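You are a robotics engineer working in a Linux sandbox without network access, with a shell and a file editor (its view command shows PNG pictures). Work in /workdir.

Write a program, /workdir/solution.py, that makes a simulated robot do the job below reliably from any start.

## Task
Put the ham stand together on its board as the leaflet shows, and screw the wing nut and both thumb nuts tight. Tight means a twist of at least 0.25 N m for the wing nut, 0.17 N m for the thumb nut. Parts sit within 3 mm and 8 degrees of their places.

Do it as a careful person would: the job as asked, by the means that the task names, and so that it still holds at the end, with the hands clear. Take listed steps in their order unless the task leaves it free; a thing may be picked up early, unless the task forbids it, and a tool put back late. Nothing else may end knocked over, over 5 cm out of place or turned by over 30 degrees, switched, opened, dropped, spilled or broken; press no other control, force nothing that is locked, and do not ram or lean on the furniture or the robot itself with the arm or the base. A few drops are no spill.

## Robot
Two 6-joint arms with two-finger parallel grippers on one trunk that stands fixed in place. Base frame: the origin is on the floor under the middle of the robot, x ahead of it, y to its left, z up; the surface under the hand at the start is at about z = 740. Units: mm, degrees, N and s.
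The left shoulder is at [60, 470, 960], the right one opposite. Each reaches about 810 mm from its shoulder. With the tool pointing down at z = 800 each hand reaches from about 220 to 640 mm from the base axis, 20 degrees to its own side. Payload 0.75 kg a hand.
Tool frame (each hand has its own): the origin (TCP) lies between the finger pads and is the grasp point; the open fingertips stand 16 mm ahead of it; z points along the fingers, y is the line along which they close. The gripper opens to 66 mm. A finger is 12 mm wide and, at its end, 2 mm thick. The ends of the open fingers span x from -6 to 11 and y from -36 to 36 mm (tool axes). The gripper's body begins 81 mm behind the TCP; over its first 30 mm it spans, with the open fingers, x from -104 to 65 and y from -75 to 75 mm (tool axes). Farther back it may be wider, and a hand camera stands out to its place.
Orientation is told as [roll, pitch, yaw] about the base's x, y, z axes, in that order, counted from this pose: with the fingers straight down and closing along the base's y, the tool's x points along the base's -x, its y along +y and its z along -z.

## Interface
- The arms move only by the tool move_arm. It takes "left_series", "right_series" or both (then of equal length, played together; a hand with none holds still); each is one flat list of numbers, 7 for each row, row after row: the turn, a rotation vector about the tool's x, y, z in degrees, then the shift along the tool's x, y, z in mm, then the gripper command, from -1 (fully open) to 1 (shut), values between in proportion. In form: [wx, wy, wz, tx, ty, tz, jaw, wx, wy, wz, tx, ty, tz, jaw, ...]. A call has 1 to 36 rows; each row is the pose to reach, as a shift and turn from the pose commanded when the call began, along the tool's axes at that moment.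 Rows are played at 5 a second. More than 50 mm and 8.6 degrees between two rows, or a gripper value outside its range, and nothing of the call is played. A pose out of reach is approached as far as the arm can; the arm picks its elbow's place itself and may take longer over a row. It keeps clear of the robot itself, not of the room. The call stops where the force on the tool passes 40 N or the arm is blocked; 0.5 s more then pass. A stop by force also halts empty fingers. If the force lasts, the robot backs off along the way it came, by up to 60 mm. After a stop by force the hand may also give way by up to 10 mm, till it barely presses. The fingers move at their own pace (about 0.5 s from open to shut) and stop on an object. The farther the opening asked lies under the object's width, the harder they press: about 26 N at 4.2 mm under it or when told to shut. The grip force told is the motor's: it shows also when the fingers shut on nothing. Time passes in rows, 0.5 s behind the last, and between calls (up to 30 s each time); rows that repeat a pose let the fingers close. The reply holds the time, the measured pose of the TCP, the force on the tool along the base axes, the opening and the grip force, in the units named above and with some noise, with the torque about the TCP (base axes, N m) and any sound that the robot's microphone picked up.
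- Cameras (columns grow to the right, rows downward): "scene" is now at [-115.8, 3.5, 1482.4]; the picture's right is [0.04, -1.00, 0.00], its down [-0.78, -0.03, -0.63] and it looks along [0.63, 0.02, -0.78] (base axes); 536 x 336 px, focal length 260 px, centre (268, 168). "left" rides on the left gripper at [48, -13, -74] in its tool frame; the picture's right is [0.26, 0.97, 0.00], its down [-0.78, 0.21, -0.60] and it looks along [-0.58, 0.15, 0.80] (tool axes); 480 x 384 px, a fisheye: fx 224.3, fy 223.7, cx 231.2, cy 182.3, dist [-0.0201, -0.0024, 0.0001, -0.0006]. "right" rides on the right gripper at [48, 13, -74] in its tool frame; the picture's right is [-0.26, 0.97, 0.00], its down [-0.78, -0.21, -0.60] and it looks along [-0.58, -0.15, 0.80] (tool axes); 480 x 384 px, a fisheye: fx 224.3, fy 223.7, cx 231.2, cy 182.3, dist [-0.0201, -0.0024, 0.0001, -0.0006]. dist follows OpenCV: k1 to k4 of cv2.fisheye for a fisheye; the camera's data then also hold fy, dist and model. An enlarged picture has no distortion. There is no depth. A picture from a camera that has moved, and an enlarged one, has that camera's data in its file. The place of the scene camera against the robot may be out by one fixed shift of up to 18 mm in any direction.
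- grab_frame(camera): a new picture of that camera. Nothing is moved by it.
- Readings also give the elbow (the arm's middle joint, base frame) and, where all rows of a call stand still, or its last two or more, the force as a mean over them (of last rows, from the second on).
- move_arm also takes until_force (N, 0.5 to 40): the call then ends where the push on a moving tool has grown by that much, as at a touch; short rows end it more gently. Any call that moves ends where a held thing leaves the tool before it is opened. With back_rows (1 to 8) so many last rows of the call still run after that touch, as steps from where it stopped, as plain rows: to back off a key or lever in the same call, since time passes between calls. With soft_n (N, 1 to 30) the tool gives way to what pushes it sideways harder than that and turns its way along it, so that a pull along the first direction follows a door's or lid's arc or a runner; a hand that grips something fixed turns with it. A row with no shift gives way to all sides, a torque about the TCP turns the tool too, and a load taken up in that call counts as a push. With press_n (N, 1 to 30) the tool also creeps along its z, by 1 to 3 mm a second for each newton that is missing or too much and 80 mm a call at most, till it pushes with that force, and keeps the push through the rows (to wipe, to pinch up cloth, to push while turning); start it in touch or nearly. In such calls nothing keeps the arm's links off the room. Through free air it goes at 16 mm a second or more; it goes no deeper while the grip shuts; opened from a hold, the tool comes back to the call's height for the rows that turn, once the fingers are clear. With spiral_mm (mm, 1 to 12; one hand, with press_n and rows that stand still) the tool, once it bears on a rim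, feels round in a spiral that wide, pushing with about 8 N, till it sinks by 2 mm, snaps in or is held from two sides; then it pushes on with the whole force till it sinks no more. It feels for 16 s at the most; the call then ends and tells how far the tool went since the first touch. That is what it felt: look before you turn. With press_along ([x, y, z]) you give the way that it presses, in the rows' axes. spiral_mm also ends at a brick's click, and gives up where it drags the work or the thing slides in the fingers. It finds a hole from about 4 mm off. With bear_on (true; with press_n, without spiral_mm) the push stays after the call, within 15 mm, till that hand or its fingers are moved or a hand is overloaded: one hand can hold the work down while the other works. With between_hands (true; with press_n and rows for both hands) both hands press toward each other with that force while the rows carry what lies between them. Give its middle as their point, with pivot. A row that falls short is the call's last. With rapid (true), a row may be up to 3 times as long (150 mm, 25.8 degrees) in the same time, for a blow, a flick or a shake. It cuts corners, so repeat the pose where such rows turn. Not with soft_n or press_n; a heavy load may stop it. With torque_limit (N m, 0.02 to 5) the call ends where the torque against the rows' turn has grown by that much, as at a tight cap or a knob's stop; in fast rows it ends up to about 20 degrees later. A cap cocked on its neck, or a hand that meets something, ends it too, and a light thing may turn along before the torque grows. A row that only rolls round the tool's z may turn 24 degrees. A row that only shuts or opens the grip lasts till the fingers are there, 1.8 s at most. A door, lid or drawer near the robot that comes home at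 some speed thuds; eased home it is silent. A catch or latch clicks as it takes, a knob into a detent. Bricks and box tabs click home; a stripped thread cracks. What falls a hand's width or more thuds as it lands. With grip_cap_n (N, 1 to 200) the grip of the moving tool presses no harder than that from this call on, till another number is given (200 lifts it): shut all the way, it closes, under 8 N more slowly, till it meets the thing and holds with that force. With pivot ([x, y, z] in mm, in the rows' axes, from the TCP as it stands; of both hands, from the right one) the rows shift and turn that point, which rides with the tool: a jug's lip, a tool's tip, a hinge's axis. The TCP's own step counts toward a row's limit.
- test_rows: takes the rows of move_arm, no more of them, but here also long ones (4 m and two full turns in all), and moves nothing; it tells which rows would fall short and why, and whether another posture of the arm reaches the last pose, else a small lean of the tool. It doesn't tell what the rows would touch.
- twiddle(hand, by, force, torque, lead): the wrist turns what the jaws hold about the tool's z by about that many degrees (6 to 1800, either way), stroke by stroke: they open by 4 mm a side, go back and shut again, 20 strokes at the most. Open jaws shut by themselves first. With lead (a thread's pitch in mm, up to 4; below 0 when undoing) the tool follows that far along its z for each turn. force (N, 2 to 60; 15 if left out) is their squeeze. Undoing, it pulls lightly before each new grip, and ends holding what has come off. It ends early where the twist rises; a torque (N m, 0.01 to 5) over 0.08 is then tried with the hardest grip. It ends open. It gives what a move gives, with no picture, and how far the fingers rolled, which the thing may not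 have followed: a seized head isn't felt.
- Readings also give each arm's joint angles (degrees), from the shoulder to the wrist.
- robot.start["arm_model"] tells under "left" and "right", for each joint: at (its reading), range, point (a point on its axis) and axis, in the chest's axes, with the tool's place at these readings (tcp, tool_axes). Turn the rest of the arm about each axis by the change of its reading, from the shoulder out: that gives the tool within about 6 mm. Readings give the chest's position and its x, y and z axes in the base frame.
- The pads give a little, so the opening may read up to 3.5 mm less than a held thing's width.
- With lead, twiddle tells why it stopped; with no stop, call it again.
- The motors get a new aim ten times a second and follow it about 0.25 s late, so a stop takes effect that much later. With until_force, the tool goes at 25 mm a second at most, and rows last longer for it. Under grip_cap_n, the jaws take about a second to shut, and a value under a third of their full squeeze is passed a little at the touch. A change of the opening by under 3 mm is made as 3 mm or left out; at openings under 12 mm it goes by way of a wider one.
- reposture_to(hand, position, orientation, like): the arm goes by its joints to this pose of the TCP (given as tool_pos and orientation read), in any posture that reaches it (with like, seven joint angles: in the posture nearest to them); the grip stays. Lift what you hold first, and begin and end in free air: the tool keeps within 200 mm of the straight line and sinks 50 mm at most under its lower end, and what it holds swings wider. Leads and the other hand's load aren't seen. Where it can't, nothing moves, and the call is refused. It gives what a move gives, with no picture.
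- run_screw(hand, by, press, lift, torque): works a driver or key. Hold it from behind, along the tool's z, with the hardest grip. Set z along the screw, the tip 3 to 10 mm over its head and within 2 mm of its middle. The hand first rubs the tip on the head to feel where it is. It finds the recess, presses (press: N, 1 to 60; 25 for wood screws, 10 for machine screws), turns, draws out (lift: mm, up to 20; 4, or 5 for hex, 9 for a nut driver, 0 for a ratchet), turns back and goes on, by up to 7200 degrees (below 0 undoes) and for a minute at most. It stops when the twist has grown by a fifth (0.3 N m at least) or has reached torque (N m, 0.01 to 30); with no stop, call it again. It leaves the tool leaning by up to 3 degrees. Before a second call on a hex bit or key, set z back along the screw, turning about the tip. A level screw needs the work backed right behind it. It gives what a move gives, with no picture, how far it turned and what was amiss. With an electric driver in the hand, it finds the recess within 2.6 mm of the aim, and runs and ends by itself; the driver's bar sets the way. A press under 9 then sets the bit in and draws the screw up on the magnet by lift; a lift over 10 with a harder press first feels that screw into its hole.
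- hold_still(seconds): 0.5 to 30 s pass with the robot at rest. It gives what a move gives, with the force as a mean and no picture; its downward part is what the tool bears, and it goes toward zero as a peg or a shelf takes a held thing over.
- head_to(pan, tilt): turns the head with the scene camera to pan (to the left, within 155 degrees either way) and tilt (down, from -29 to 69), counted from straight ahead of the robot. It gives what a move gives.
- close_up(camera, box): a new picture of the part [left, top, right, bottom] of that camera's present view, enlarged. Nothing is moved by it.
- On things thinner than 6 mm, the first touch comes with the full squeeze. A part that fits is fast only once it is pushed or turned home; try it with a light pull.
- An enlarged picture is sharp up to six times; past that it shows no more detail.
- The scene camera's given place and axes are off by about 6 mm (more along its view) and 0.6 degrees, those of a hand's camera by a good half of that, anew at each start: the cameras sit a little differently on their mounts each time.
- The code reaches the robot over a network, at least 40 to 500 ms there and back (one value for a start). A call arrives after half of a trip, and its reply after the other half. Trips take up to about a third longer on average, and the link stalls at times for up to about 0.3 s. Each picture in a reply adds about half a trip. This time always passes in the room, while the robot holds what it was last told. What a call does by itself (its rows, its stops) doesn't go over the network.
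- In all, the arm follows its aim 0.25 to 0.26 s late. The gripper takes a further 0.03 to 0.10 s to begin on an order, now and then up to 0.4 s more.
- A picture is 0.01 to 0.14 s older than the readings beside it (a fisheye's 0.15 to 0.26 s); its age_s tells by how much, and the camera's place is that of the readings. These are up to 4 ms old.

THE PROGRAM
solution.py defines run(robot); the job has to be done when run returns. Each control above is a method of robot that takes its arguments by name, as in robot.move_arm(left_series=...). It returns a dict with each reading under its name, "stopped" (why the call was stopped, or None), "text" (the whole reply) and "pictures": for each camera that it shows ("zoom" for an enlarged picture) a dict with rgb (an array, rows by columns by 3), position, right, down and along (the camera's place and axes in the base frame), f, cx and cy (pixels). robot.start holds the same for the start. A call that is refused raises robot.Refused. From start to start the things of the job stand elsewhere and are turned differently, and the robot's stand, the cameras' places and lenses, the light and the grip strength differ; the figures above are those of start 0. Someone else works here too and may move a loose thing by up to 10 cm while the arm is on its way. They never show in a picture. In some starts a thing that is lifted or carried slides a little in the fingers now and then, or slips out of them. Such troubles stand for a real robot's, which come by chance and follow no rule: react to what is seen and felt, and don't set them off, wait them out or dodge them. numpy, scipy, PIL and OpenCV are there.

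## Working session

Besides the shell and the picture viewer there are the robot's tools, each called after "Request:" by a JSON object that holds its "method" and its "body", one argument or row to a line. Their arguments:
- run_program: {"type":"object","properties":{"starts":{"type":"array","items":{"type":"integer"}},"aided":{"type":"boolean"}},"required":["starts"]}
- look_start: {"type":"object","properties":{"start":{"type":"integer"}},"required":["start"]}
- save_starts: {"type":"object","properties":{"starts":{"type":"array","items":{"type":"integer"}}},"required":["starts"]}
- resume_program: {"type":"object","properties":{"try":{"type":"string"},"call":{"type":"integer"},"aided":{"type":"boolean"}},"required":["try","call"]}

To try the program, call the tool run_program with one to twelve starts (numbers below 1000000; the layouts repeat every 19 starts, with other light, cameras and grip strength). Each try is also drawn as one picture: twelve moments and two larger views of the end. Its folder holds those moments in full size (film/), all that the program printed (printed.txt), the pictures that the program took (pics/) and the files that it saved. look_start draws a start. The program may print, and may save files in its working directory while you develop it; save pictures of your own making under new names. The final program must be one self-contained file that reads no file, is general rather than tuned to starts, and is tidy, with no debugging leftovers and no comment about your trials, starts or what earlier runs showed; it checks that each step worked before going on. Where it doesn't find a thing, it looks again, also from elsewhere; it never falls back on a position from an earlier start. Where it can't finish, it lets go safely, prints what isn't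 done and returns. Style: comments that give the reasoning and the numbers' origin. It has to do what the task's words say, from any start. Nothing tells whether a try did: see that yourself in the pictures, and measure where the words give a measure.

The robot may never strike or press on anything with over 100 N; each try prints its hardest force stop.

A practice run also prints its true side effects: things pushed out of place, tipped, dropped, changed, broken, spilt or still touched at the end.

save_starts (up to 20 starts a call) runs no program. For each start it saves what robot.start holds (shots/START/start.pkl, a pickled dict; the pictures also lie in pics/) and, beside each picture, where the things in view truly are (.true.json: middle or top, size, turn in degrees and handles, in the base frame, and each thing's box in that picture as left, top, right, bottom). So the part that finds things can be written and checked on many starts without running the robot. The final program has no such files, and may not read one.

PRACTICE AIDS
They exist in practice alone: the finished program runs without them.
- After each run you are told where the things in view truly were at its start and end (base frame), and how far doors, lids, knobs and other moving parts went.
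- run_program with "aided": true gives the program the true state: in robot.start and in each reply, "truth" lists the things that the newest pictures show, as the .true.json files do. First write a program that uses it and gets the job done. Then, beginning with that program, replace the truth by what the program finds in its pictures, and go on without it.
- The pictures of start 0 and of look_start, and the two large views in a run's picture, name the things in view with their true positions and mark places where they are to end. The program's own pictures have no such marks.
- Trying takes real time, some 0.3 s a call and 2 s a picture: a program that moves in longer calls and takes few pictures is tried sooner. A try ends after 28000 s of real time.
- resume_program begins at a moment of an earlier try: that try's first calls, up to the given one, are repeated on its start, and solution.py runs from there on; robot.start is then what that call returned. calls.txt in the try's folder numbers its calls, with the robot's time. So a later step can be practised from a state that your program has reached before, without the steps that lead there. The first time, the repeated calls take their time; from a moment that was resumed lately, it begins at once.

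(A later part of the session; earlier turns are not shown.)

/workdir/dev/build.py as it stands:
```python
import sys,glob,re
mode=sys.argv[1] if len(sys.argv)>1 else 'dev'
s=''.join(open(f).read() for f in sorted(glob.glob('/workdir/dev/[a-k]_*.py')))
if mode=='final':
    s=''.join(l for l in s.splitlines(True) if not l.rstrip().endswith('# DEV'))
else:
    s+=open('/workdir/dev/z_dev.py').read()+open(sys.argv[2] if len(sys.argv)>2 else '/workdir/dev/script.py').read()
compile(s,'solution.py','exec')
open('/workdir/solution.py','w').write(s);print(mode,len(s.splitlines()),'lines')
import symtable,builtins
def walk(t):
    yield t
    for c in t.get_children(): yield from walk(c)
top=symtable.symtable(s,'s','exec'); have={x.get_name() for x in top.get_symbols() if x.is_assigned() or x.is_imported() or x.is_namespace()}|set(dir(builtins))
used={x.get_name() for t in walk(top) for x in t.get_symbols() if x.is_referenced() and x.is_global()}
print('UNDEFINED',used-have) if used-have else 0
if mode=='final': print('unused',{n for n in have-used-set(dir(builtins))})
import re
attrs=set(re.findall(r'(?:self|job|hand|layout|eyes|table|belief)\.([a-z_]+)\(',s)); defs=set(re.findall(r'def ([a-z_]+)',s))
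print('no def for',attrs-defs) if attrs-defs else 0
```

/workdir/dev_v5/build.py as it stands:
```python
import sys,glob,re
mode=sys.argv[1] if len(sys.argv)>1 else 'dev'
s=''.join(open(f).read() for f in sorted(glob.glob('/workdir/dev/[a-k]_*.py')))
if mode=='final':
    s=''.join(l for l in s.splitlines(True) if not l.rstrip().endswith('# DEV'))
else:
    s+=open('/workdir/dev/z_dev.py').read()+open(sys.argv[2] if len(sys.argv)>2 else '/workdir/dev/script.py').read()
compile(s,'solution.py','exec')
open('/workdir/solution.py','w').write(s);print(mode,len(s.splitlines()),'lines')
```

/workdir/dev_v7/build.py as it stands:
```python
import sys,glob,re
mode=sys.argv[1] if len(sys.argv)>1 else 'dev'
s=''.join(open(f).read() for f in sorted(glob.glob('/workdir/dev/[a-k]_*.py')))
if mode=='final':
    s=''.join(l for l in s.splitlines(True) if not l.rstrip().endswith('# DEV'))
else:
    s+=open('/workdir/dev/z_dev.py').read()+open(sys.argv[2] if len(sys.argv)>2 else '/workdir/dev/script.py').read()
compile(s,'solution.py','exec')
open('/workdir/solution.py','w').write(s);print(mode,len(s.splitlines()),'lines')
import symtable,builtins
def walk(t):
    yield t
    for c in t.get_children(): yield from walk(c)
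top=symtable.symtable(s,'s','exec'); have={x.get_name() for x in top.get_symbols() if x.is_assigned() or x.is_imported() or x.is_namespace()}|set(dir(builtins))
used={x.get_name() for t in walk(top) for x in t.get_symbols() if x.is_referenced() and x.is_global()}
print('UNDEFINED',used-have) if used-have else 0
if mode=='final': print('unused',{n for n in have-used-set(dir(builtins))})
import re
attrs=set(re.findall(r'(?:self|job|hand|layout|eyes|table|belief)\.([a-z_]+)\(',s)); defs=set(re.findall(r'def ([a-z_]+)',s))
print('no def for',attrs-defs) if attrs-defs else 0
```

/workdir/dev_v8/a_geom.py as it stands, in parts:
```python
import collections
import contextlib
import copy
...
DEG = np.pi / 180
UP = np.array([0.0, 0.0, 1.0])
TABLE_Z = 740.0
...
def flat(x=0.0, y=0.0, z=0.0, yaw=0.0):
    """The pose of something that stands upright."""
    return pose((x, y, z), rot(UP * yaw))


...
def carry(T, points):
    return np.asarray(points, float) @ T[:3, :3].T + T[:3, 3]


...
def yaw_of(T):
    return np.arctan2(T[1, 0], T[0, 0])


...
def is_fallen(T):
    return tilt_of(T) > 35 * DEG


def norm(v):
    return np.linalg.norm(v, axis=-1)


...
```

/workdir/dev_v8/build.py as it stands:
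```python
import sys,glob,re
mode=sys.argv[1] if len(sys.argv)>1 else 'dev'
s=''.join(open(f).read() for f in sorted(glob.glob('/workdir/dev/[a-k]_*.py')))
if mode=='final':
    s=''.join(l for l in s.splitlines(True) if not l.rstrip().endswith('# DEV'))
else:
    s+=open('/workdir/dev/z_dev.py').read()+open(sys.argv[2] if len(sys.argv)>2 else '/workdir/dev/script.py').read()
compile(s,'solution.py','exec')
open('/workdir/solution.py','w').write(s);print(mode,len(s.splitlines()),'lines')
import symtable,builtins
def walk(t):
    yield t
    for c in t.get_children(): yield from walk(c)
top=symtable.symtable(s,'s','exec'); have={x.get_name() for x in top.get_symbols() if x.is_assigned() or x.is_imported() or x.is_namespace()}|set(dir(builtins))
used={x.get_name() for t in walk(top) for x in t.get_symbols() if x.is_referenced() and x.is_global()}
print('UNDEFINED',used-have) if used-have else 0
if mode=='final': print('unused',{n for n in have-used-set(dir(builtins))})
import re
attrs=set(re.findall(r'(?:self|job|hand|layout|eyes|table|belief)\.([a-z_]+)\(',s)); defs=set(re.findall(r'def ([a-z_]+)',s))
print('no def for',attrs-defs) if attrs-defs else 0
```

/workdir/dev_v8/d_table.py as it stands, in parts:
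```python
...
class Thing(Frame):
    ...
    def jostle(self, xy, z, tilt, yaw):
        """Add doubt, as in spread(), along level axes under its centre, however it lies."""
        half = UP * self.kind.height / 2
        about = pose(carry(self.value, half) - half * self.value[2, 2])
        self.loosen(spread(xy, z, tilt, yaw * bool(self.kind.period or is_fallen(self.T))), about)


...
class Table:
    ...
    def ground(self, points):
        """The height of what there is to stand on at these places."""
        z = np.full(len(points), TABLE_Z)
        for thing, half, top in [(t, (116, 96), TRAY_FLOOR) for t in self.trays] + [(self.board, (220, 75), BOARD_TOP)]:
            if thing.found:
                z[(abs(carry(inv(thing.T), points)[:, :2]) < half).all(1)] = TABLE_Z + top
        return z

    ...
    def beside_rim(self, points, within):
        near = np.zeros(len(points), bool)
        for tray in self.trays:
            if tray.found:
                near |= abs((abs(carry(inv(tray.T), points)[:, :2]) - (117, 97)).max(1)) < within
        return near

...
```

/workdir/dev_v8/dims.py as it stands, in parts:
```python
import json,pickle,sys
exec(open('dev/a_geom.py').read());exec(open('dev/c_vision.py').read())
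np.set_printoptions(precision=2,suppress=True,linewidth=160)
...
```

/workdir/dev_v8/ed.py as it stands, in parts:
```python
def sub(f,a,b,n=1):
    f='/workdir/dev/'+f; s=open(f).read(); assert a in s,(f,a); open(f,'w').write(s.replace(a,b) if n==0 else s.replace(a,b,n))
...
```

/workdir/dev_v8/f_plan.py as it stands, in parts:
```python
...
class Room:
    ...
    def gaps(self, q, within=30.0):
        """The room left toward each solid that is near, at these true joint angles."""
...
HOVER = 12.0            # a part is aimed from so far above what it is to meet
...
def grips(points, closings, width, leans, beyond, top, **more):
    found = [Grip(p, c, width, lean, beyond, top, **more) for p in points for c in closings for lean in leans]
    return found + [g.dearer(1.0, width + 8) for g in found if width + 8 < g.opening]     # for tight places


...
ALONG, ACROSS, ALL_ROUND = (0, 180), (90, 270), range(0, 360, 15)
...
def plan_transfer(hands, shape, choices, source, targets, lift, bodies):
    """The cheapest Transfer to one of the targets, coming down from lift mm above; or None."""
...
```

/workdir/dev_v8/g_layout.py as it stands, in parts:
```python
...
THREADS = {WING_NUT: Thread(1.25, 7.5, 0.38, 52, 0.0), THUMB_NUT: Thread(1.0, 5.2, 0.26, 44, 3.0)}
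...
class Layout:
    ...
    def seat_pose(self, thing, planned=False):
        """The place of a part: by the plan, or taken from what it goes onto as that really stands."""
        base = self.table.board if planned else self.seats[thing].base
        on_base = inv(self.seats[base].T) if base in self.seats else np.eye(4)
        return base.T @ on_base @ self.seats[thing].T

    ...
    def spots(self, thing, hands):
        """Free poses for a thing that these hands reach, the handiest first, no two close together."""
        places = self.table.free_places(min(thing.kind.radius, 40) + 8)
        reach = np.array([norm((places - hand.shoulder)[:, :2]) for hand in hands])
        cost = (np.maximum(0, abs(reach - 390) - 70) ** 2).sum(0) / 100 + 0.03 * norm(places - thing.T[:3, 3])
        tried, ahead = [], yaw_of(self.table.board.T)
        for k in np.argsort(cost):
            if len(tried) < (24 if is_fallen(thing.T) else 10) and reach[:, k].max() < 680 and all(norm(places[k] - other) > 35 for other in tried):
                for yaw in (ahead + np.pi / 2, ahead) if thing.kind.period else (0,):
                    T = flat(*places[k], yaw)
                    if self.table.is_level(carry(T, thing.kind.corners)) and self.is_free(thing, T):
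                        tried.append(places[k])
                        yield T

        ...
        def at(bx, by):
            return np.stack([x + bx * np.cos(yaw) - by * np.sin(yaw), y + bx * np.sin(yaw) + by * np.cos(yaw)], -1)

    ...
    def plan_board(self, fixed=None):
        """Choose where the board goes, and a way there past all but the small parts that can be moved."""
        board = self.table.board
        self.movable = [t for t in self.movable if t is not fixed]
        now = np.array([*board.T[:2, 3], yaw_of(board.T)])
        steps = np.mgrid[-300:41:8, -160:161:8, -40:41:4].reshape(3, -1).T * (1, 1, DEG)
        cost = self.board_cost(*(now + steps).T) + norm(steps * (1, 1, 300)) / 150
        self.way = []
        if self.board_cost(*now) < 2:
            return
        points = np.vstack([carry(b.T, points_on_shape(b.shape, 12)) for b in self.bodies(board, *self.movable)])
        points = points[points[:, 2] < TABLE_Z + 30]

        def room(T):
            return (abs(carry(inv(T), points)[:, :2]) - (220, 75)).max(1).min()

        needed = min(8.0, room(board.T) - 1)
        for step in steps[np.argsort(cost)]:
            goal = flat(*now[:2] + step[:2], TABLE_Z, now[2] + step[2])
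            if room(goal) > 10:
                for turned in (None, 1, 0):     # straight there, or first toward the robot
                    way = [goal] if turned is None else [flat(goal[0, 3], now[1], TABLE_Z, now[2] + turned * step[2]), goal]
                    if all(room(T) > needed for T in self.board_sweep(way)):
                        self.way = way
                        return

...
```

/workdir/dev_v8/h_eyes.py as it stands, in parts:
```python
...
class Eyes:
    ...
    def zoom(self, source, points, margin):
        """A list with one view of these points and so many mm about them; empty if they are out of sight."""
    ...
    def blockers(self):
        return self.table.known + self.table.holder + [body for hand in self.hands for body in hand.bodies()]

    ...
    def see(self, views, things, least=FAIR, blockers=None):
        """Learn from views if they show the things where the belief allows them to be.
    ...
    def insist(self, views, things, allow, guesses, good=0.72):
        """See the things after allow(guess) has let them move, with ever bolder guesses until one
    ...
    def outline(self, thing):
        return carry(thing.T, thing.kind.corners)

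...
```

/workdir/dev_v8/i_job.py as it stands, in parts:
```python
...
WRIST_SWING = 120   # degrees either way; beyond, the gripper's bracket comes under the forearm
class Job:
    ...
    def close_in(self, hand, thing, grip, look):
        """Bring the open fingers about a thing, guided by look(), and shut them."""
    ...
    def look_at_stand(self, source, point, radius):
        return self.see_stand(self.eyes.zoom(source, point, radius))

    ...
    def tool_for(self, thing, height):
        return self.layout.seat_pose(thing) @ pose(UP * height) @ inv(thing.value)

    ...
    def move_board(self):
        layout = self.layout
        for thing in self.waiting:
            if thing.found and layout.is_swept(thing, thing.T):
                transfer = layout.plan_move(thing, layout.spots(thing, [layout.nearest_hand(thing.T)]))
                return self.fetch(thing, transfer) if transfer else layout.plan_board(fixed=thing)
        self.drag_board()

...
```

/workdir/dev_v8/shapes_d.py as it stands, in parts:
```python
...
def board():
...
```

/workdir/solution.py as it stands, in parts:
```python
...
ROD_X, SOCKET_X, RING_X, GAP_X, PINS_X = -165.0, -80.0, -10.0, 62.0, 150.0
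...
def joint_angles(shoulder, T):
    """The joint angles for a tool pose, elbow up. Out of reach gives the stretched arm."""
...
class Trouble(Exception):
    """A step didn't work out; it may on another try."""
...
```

```bash
cd /workdir; grep -h " tight " runs/03[2-8]_*/log.txt | grep -E "True|False" | awk '{print $5,$6,$7}' | sort | uniq -c; grep -H " tight " runs/03[2-8]_*/log.txt | grep False | sed -E 's/ +/ /g' | cut -c1-150;  grep -h " tight " runs/03[2-8]_*/log.txt | grep True | awk '{print $5, int($8*2)/2}' | sort | uniq -c; sed -n 455,495p dev/i_job.py
```

```text
    100 thumb nut True
     56 wing nut True
     96 thumb 5.5
      4 thumb 6
     56 wing 5.5
        A quick stroke overshoots its limit, so that is set low."""
        thread, start = THREADS[nut.kind], hand.q[5]
        pace = 3.0 if slow else 8.0 if thread.pad_x else 23.0
        hand.grip()
        if self.layout.height(nut) > thread.length - 0.5:   # the thread may not have taken yet
            hand.sink(3, 3.0)
        met = hand.roll(min(WRIST_SWING - start / DEG, 30 * pace), pace, pivot=thread.pad_x,
                        torque_limit=thread.torque if slow else 0.12)
        turned = hand.q[5] - start
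        self.turns[nut] += turned / (2 * np.pi)
        nut.value = nut.value @ flat(z=-thread.pitch * turned / (2 * np.pi), yaw=-turned)
        self.shake()
        return met

    def tighten(self, nut):
        hand, thread, rise = self.layout.nearest_hand(nut.T), THREADS[nut.kind], nut.kind.height + 15
        hand.opening = thread.opening
        self.travel(hand, shifted(self.turning_pose(hand, nut), UP * rise))
        self.look_at_stand(hand, nut.middle, 55)
        hand.arrive(self.turning_pose(hand, nut), rise, tolerance=1.2)
        slow, due = False, thread.length / thread.pitch
        for _ in range(22):     # twice what the thread's length takes
            self.wind_back(hand, nut)
            met = self.stroke(hand, nut, slow)
            # A weak grip may slip on the seated nut just short of the limit, still well over the task's torque.
            if slow and (met or self.turns[nut] > due + 2 and self.layout.height(nut) < 2.5):
                break
            slow = met
        else:
            raise Trouble(f"the {nut.name} doesn't get tight")
        hand.relax()
        hand.release()
        hand.lift(rise)
        self.inspect(hand, nut)
        note("tight", nut.name, met, self.turns[nut], self.layout.offset(nut)[:3, 3], "yoke", yaw_of(self.layout.offset(self.table.yoke)) / DEG)  # DEV
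        if self.layout.height(nut) > 2.5 and self.turns[nut] < 0.6 * due:
            raise Trouble(f"the {nut.name} binds above its seat")
        self.slack = None
        self.shake()

    def square_up(self):
```

```bash
cd /workdir; awk 'length>120 {print FNR": "length": "$0}' solution.py | cut -c1-200
```

```text
883: 128:         return np.ptp(self.ground(points)) == 0 and not self.beside_rim(points, 8).any() and points[:, 0].min() > self.edge + 10
1302: 125:                 gaps.append(np.where(outside[some] + radii[some] > 0, np.maximum(by_planes, outside[some]), by_planes).min())
1339: 123:                 needed = min(margin, *(room - 1 + abs(path[k] - q).max() / DEG for room, q in zip(at_ends, (start, goal))))
1416: 122:     UPRIGHT: grips([(0, 0, 122)], ACROSS, 40, STEEP, 14, 152) + grips([(0, 0, 122)], ALONG, 50, STEEP, 14, 152, cost=0.5),
1424: 126:            for g in grips([(0, 36, z), (0, -36, z)], (70, 90, 110, 250, 270, 290), 11, leans, 10, 104, cost=cost + z / 8 - 6)]
1434: 125: ROD_GRIPS = [g for z in (70, 90) for g in grips([(ROD_X, 0, z)], ALL_ROUND, 8, (55, -45, -55), 17, z + 8, cost=z / 20 - 3.5)]
1636: 124:         else:                   # a nut is started on its thread by the wrist, so it is held by its hub, straight from above
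1639: 124:         transfer = plan_transfer(self.hands, thing.shape, choices, source, targets, self.seats[thing].entry + HOVER, bodies)
1667: 148:             if len(tried) < (24 if is_fallen(thing.T) else 10) and reach[:, k].max() < 680 and all(norm(places[k] - other) > 35 for other in tried):
1724: 121:         studs = np.min([np.maximum(*(norm(at(SOCKET_X, k) - h.shoulder[:2]) for k in (-36, 36))) for h in self.hands], 0)
1752: 124:                     way = [goal] if turned is None else [flat(goal[0, 3], now[1], TABLE_Z, now[2] + turned * step[2]), goal]
1855: 124:         return self.insist(self.zoom(source, self.outline(thing), margin), [thing], lambda move: thing.jostle(*move), moves)
1868: 123:                 support = self.see(self.zoom(source, self.outline(thing), 12), [thing], blockers=self.blockers() + [thing])
2127: 124:             self.close_in(hand, board, grip, lambda: self.look_at_stand(hand, carry(board.T @ grip.pose, grip.contact), 80))
2169: 134:         points = np.vstack([self.eyes.outline(thing), carry(self.layout.seat_pose(thing), np.outer([entry, min(0, entry - 50)], UP))])
2195: 124:             seat.T = seat.T @ flat(yaw=joint_angles(hand.shoulder, self.tool_for(thing, seat.entry))[5] + WRIST_SWING * DEG)
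2307: 122:         return T @ flat(yaw=-wound + (wound % nut.kind.period if nut.kind.period else 0)) @ flat(-THREADS[nut.kind].pad_x)
```

```bash
cd /workdir/dev; grep -n "def drag_board" -A42 i_job.py; grep -n "def move_board" -A12 i_job.py; grep -n "^def run" -A22 i_job.py
```

```text
238:    def drag_board(self):
239-        board, layout = self.table.board, self.layout
240-        pair = layout.plan_drag()
241-        if pair is None:
242-            raise Trouble("the board can't be taken")
243-        note("drag", [(t.grip.lean, round(float(t.cost), 1)) for t in pair], layout.way[0][:3, 3].round(), yaw_of(layout.way[0]) / DEG)  # DEV
244-        for transfer in pair:
245-            hand, grip = transfer.hand, transfer.grip
246-            self.close_in(hand, board, grip, lambda: self.look_at_stand(hand, carry(board.T @ grip.pose, grip.contact), 80))
247-        holds = {hand: inv(board.T) @ hand.T for hand in self.hands}
248-        poses = [between(board.T, layout.way[0], share) for share in np.linspace(0, 1, 17)[1:]]
249-        try:
250-            play_together({hand: hand.aims_along([hand.joints_for(T @ hold) for T in poses])
251-                           for hand, hold in holds.items()}, 16.0)
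252-            layout.way.pop(0)
253-        except Stopped:
254-            pass    # a pin got away: what is left of this leg is done with a new grip
255-        # The board now lies where the two grips have got to.
256-        was, now = (np.array([T[:3, 3] for T in ends]) for ends in (holds.values(), [h.T for h in self.hands]))
257-        turn = flat(yaw=np.arctan2(*(now[1] - now[0])[1::-1]) - np.arctan2(*(was[1] - was[0])[1::-1]))
258-        board.value = shifted(turn, np.r_[(now - carry(turn, was)).mean(0)[:2], TABLE_Z])
259-        board.loosen(spread(7, 0.2, 0.05, 2))
260-        for transfer in pair:
261-            hand = transfer.hand
262-            hand.glide(hand.T)      # ease the pull off before letting go
263-            hand.release()
264-        for transfer in pair:
265-            transfer.hand.lift(35)
266-            self.look_at_stand(transfer.hand, carry(board.T @ transfer.grip.pose, transfer.grip.contact), 120)
267-        self.look_at_stand(self.eyes, board.T[:3, 3], 230)
268-        if not layout.way:      # the board has left room behind it
269-            self.take_stock()
270-        note("dragged", board.T[:3, 3], yaw_of(board.T) / DEG)  # DEV
271-
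272-    # --- Putting parts on the stand ---
273-    def look_at_stand(self, source, point, radius):
274-        return self.see_stand(self.eyes.zoom(source, point, radius))
275-
276-    def see_stand(self, views):
277-        """The board slides under a light touch, with all that is on it, and the parts shift in their play."""
278-        def allow(share):
279-            self.table.board.loosen(spread(5, 0.2, 0.05, 2) * share ** 2)
280-            for thing in self.stand[1:]:
553:    def move_board(self):
554-        layout = self.layout
555-        for thing in self.waiting:
556-            if thing.found and layout.is_swept(thing, thing.T):
557-                transfer = layout.plan_move(thing, layout.spots(thing, [layout.nearest_hand(thing.T)]))
558-                return self.fetch(thing, transfer) if transfer else layout.plan_board(fixed=thing)
559-        self.drag_board()
560-
561-    def plan_detour(self, thing):
562-        """A Transfer to a handier place, if the part can't well go to its seat from where it lies."""
563-        layout = self.layout
564-        step = None if layout.is_on_board(thing) else layout.plan_step(thing, thing.T)
565-        if (step is None or step.cost > AWKWARD + 3) and self.hops[thing] < 6:
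637:def run(robot):
638-    job = Job(robot)
639-    troubles, troubled = collections.Counter(), False     # counted by how far the job had got
640-    while (job.waiting or job.slack) and max(troubles.values(), default=0) < 6:
641-        try:
642-            if troubled:
643-                job.recover()
644-            troubled = False
645-            job.advance()
646-            progress(job)  # DEV
647-        except (Trouble, robot.Refused) as trouble:
648-            print("Trouble:", trouble)
649-            note("TROUBLE", trouble, [f.name for f in traceback.extract_tb(trouble.__traceback__)[2:6]])  # DEV
650-            troubles[len(job.stand), job.slack] += 1
651-            troubled = True
652-            checkpoint(f"t{STATE.calls}", job)  # DEV
653-            if troubles[len(job.stand), job.slack] >= LIMIT: break  # DEV
654-    if not (job.waiting or job.slack):
655-        with contextlib.suppress(Trouble, robot.Refused):
656-            job.square_up()
657-    truth(job)  # DEV
658-    job.withdraw()
659-    job.report()
```

```bash
cd /workdir/dev; python3 - <<'EOF'
from ed import *
sub('a_geom.py','import collections\n','''"""Put the ham stand together on its board, and screw its three nuts tight.

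The leaflet's order is: cradle, dish, upright, arm, wing nut, yoke, clamp bar, two thumb nuts.

The holes leave about a millimetre of play, while cameras and arms are off by ten or more. So the
poses of cameras, arms and parts are the states of one Kalman filter, and before each grip and each
insertion the parts' edges are fitted to enlarged pictures. Job.advance does one step at a time and
checks it; a step that fails raises Trouble, after which the hands get clear and look at all anew.
"""
import collections
''')
sub('d_table.py','''        return np.ptp(self.ground(points)) == 0 and not self.beside_rim(points, 8).any() and points[:, 0].min() > self.edge + 10
''','''        off_edges = not self.beside_rim(points, 8).any() and points[:, 0].min() > self.edge + 10
        return off_edges and np.ptp(self.ground(points)) == 0
''')
sub('f_plan.py','''                gaps.append(np.where(outside[some] + radii[some] > 0, np.maximum(by_planes, outside[some]), by_planes).min())
''','''                by_box = np.where(outside[some] + radii[some] > 0, outside[some], -np.inf)
                gaps.append(np.maximum(by_planes, by_box).min())
''')
sub('f_plan.py','''                needed = min(margin, *(room - 1 + abs(path[k] - q).max() / DEG for room, q in zip(at_ends, (start, goal))))
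                if self.gaps(path[k], margin + 1).min() < needed:
''','''                eased = [room - 1 + abs(path[k] - q).max() / DEG for room, q in zip(at_ends, (start, goal))]
                if self.gaps(path[k], margin + 1).min() < min(margin, *eased):
''')
sub('f_plan.py','''STEEP, 14, 152) + grips([(0, 0, 122)], ALONG''','''STEEP, 14, 152)
    + grips([(0, 0, 122)], ALONG''')
sub('f_plan.py','''(70, 90, 110, 250, 270, 290), 11, leans, 10, 104, cost=cost + z / 8 - 6)]''','''(70, 90, 110, 250, 270, 290), 11, leans, 10, 104,
                          cost=cost + z / 8 - 6)]''')
sub('f_plan.py','''ROD_GRIPS = [g for z in (70, 90) for g in''','''ROD_GRIPS = [g for z in (70, 90)
             for g in''')
sub('g_layout.py','''        else:                   # a nut is started on its thread by the wrist, so it is held by its hub, straight from above''',
'''        else:                   # the wrist starts a nut on its thread, so that is held by its hub, straight from above''')
sub('g_layout.py','''        transfer = plan_transfer(self.hands, thing.shape, choices, source, targets, self.seats[thing].entry + HOVER, bodies)
''','''        lift = self.seats[thing].entry + HOVER
        transfer = plan_transfer(self.hands, thing.shape, choices, source, targets, lift, bodies)
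''')
sub('g_layout.py','''        tried, ahead = [], yaw_of(self.table.board.T)
''','''        tried, most, ahead = [], 24 if is_fallen(thing.T) else 10, yaw_of(self.table.board.T)
''')
sub('g_layout.py','''len(tried) < (24 if is_fallen(thing.T) else 10) and''','''len(tried) < most and''')
sub('g_layout.py','''        studs = np.min([np.maximum(*(norm(at(SOCKET_X, k) - h.shoulder[:2]) for k in (-36, 36))) for h in self.hands], 0)
''','''        studs = np.min([np.maximum(*(norm(at(SOCKET_X, k) - hand.shoulder[:2]) for k in (-36, 36)))
                        for hand in self.hands], 0)
''')
sub('g_layout.py','''                for turned in (None, 1, 0):     # straight there, or first toward the robot
                    way = [goal] if turned is None else [flat(goal[0, 3], now[1], TABLE_Z, now[2] + turned * step[2]), goal]
''','''                corners = [flat(goal[0, 3], now[1], TABLE_Z, now[2] + turned * step[2]) for turned in (1, 0)]
                for way in [[goal]] + [[corner, goal] for corner in corners]:   # straight, or first toward the robot
''')
sub('h_eyes.py','''        return self.insist(self.zoom(source, self.outline(thing), margin), [thing], lambda move: thing.jostle(*move), moves)
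''','''        views = self.zoom(source, self.outline(thing), margin)
        return self.insist(views, [thing], lambda move: thing.jostle(*move), moves)
''')
sub('h_eyes.py','''                support = self.see(self.zoom(source, self.outline(thing), 12), [thing], blockers=self.blockers() + [thing])
''','''                closer = self.zoom(source, self.outline(thing), 12)
                support = self.see(closer, [thing], blockers=self.blockers() + [thing])
''')
sub('i_job.py','''        for transfer in pair:
            hand, grip = transfer.hand, transfer.grip
            self.close_in(hand, board, grip, lambda: self.look_at_stand(hand, carry(board.T @ grip.pose, grip.contact), 80))
''','''
        def look(transfer, radius=80):
            return self.look_at_stand(transfer.hand, carry(board.T @ transfer.grip.pose, transfer.grip.contact), radius)

        for transfer in pair:
            self.close_in(transfer.hand, board, transfer.grip, functools.partial(look, transfer))
''')
sub('i_job.py','''            self.look_at_stand(transfer.hand, carry(board.T @ transfer.grip.pose, transfer.grip.contact), 120)
''','''            look(transfer, 120)
''')
sub('i_job.py','''            pass    # a pin got away: what is left of this leg is done with a new grip''','''            pass    # a pin got away, or the board stuck: the rest of this leg is done with a new grip''')
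sub('i_job.py','''        points = np.vstack([self.eyes.outline(thing), carry(self.layout.seat_pose(thing), np.outer([entry, min(0, entry - 50)], UP))])
''','''        pins = carry(self.layout.seat_pose(thing), np.outer([entry, min(0, entry - 50)], UP))
        points = np.vstack([self.eyes.outline(thing), pins])
''')
sub('i_job.py','''            seat.T = seat.T @ flat(yaw=joint_angles(hand.shoulder, self.tool_for(thing, seat.entry))[5] + WRIST_SWING * DEG)
''','''            wrist = joint_angles(hand.shoulder, self.tool_for(thing, seat.entry))[5]
            seat.T = seat.T @ flat(yaw=wrist + WRIST_SWING * DEG)
''')
sub('i_job.py','''        return T @ flat(yaw=-wound + (wound % nut.kind.period if nut.kind.period else 0)) @ flat(-THREADS[nut.kind].pad_x)
''','''        to_wings = wound % nut.kind.period if nut.kind.period else 0.0
        return T @ flat(yaw=to_wings - wound) @ flat(-THREADS[nut.kind].pad_x)
''')
sub('i_job.py','''            raise Trouble(f"the {nut.name} binds above its seat")
''','''            raise Trouble(f"the {nut.name} binds above its seat")
        print(f"The {nut.name} is down after {self.turns[nut]:.1f} turns:",
              f"the twist rose to {thread.torque} N m." if met else "the fingers slip on it.")
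''')
sub('i_job.py','''    def move_board(self):
        layout = self.layout
        for thing''','''    def move_board(self):
        """Clear the board's way, or draw it along one leg of that."""
        layout = self.layout
        self.hops[self.table.board] += 1
        if self.hops[self.table.board] > 14:    # twice what four small parts and three legs take: leave it there
            return layout.way.clear()
        for thing''')
sub('i_job.py','''        except (Trouble, robot.Refused) as trouble:
            print(''','''        except (Trouble, robot.Refused, np.linalg.LinAlgError) as trouble:
            print(''')
EOF
python3 build.py final; awk 'length>120 {print FNR": "length}' ../solution.py; grep -n -i -E "\bDEV\b|note\(|trial|start [0-9]|run [0-9]|debug" ../solution.py; python3 -m pyflakes ../solution.py 2>&1 | head; diff -r ../dev_v8 . -q | head -20; cat dry.sh
```

```text
final 2554 lines
unused {'points_on_box', 'run'}
595:    for trial in tried:
596:        if len(chosen) < 3 and all(norm((trial - other) * size) > 3 for other in chosen):
597:            chosen.append(trial)
598:    return [root @ modes.T @ trial for trial in chosen], size[0]
python3.13: No module named pyflakes
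Files ../dev_v8/a_geom.py and ./a_geom.py differ
Files ../dev_v8/d_table.py and ./d_table.py differ
Files ../dev_v8/f_plan.py and ./f_plan.py differ
Files ../dev_v8/g_layout.py and ./g_layout.py differ
Files ../dev_v8/h_eyes.py and ./h_eyes.py differ
Files ../dev_v8/i_job.py and ./i_job.py differ
#!/bin/bash
cd /workdir/dev; s=$1; shift; a=(); b=(); for n in "$@"; do if [ ${#a[@]} -le ${#b[@]} ]; then a+=($n); else b+=($n); fi; done
python3 t13.py $s ${a[@]} > /tmp/a.txt 2>&1 & sleep 1; python3 t13.py $s ${b[@]} > /tmp/b.txt 2>&1; wait
cat /tmp/a.txt /tmp/b.txt | sort -n | sed 's/\. / /g; s/\.\]/]/g; s/ 740\]/]/g; s/  */ /g; s/\[ /[/g' | cut -c1-330
```

```bash
cd /workdir/dev; sed -n '/def plan_board/,/def plan_drag/p' ../solution.py; time ./dry.sh 0 14 7 2 13; cd /workdir; python3 dev/build.py final
```

```text
    def plan_board(self, fixed=None):
        """Choose where the board goes, and a way there past all but the small parts that can be moved."""
        board = self.table.board
        self.movable = [t for t in self.movable if t is not fixed]
        now = np.array([*board.T[:2, 3], yaw_of(board.T)])
        steps = np.mgrid[-300:41:8, -160:161:8, -40:41:4].reshape(3, -1).T * (1, 1, DEG)
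        cost = self.board_cost(*(now + steps).T) + norm(steps * (1, 1, 300)) / 150
        self.way = []
        if self.board_cost(*now) < 2:
            return
        points = np.vstack([carry(b.T, points_on_shape(b.shape, 12)) for b in self.bodies(board, *self.movable)])
        points = points[points[:, 2] < TABLE_Z + 30]

        def room(T):
            return (abs(carry(inv(T), points)[:, :2]) - (220, 75)).max(1).min()

        needed = min(8.0, room(board.T) - 1)
        for step in steps[np.argsort(cost)]:
            goal = flat(*now[:2] + step[:2], TABLE_Z, now[2] + step[2])
            if room(goal) > 10:
                corners = [flat(goal[0, 3], now[1], TABLE_Z, now[2] + turned * step[2]) for turned in (1, 0)]
                for way in [[goal]] + [[corner, goal] for corner in corners]:   # straight, or first toward the robot
                    if all(room(T) > needed for T in self.board_sweep(way)):
                        self.way = way
                        return

    def plan_drag(self):
2 45s drag:l55w8c4+r0w8c2[345 0]-89 cra:r12w44c4 dis:l0w58c2 upr:l0w40c1 arm:l0w40c3 win:l-24w17c5[505 345 746] win:l0w17c4 cla:r12w20c4[324 -62 770] cla:l12w20c5[430 300 746] thu:r0w24c5[298 -63 770] thu:l12w24c5[340 330] thu:r0w24c5[298 -63 770] thu:l12w24c5[490 300 746] yok:r30w11c2 cla:l0w20c2 thu:l0w24c3 thu:l0w24c3
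7 49s drag:l55w8c4+r0w8c2[349 3]-87 cra:r12w44c4 dis:l0w58c2 upr:l0w40c1 arm:l0w40c3 win:l0w17c4 cla:r12w20c5[330 -60 770] cla:l12w20c5[430 300 746] thu:r0w24c4[304 -61 770] thu:l12w24c5[445 345 746] thu:r12w24c4[304 -61 770] thu:l12w24c5[505 345 746] yok:r30w11c2 cla:l0w20c3 thu:l0w24c3 thu:l0w24c3
13 48s thu:r12w24c4[445 -585 ] drag:l55w8c4+r0w8c2[291 -48]-90 cra:r12w44c4 dis:l0w58c2 upr:l0w40c1 arm:l0w40c3 win:l0w17c4 thu:r0w24c4[269 -110 770] thu:l-12w24c6[400 225 746] thu:r0w24c3[269 -110 770] thu:l-12w24c6[400 270 746] yok:r30w11c2 cla:r24w20c4 thu:l0w24c3 thu:l0w24c3
14 12s drag:l15w8c6+r55w8c8[421 -50]54 cra:r0w44c4[295 30] cra:l0w44c6 dis:l24w58c4 upr:l0w40c1[280 0] upr:r0w40c1 arm:l0w40c3[310 60] arm:r-12w40c4 win:l0w41c4[265 0] win:r0w17c4 yok:r30w11c2 cla:r0w20c4 thu:r0w24c3 thu:r0w24c3
final 2554 lines
unused {'run', 'points_on_box'}
real	1m38.570s
user	2m34.208s
sys	0m0.285s
```

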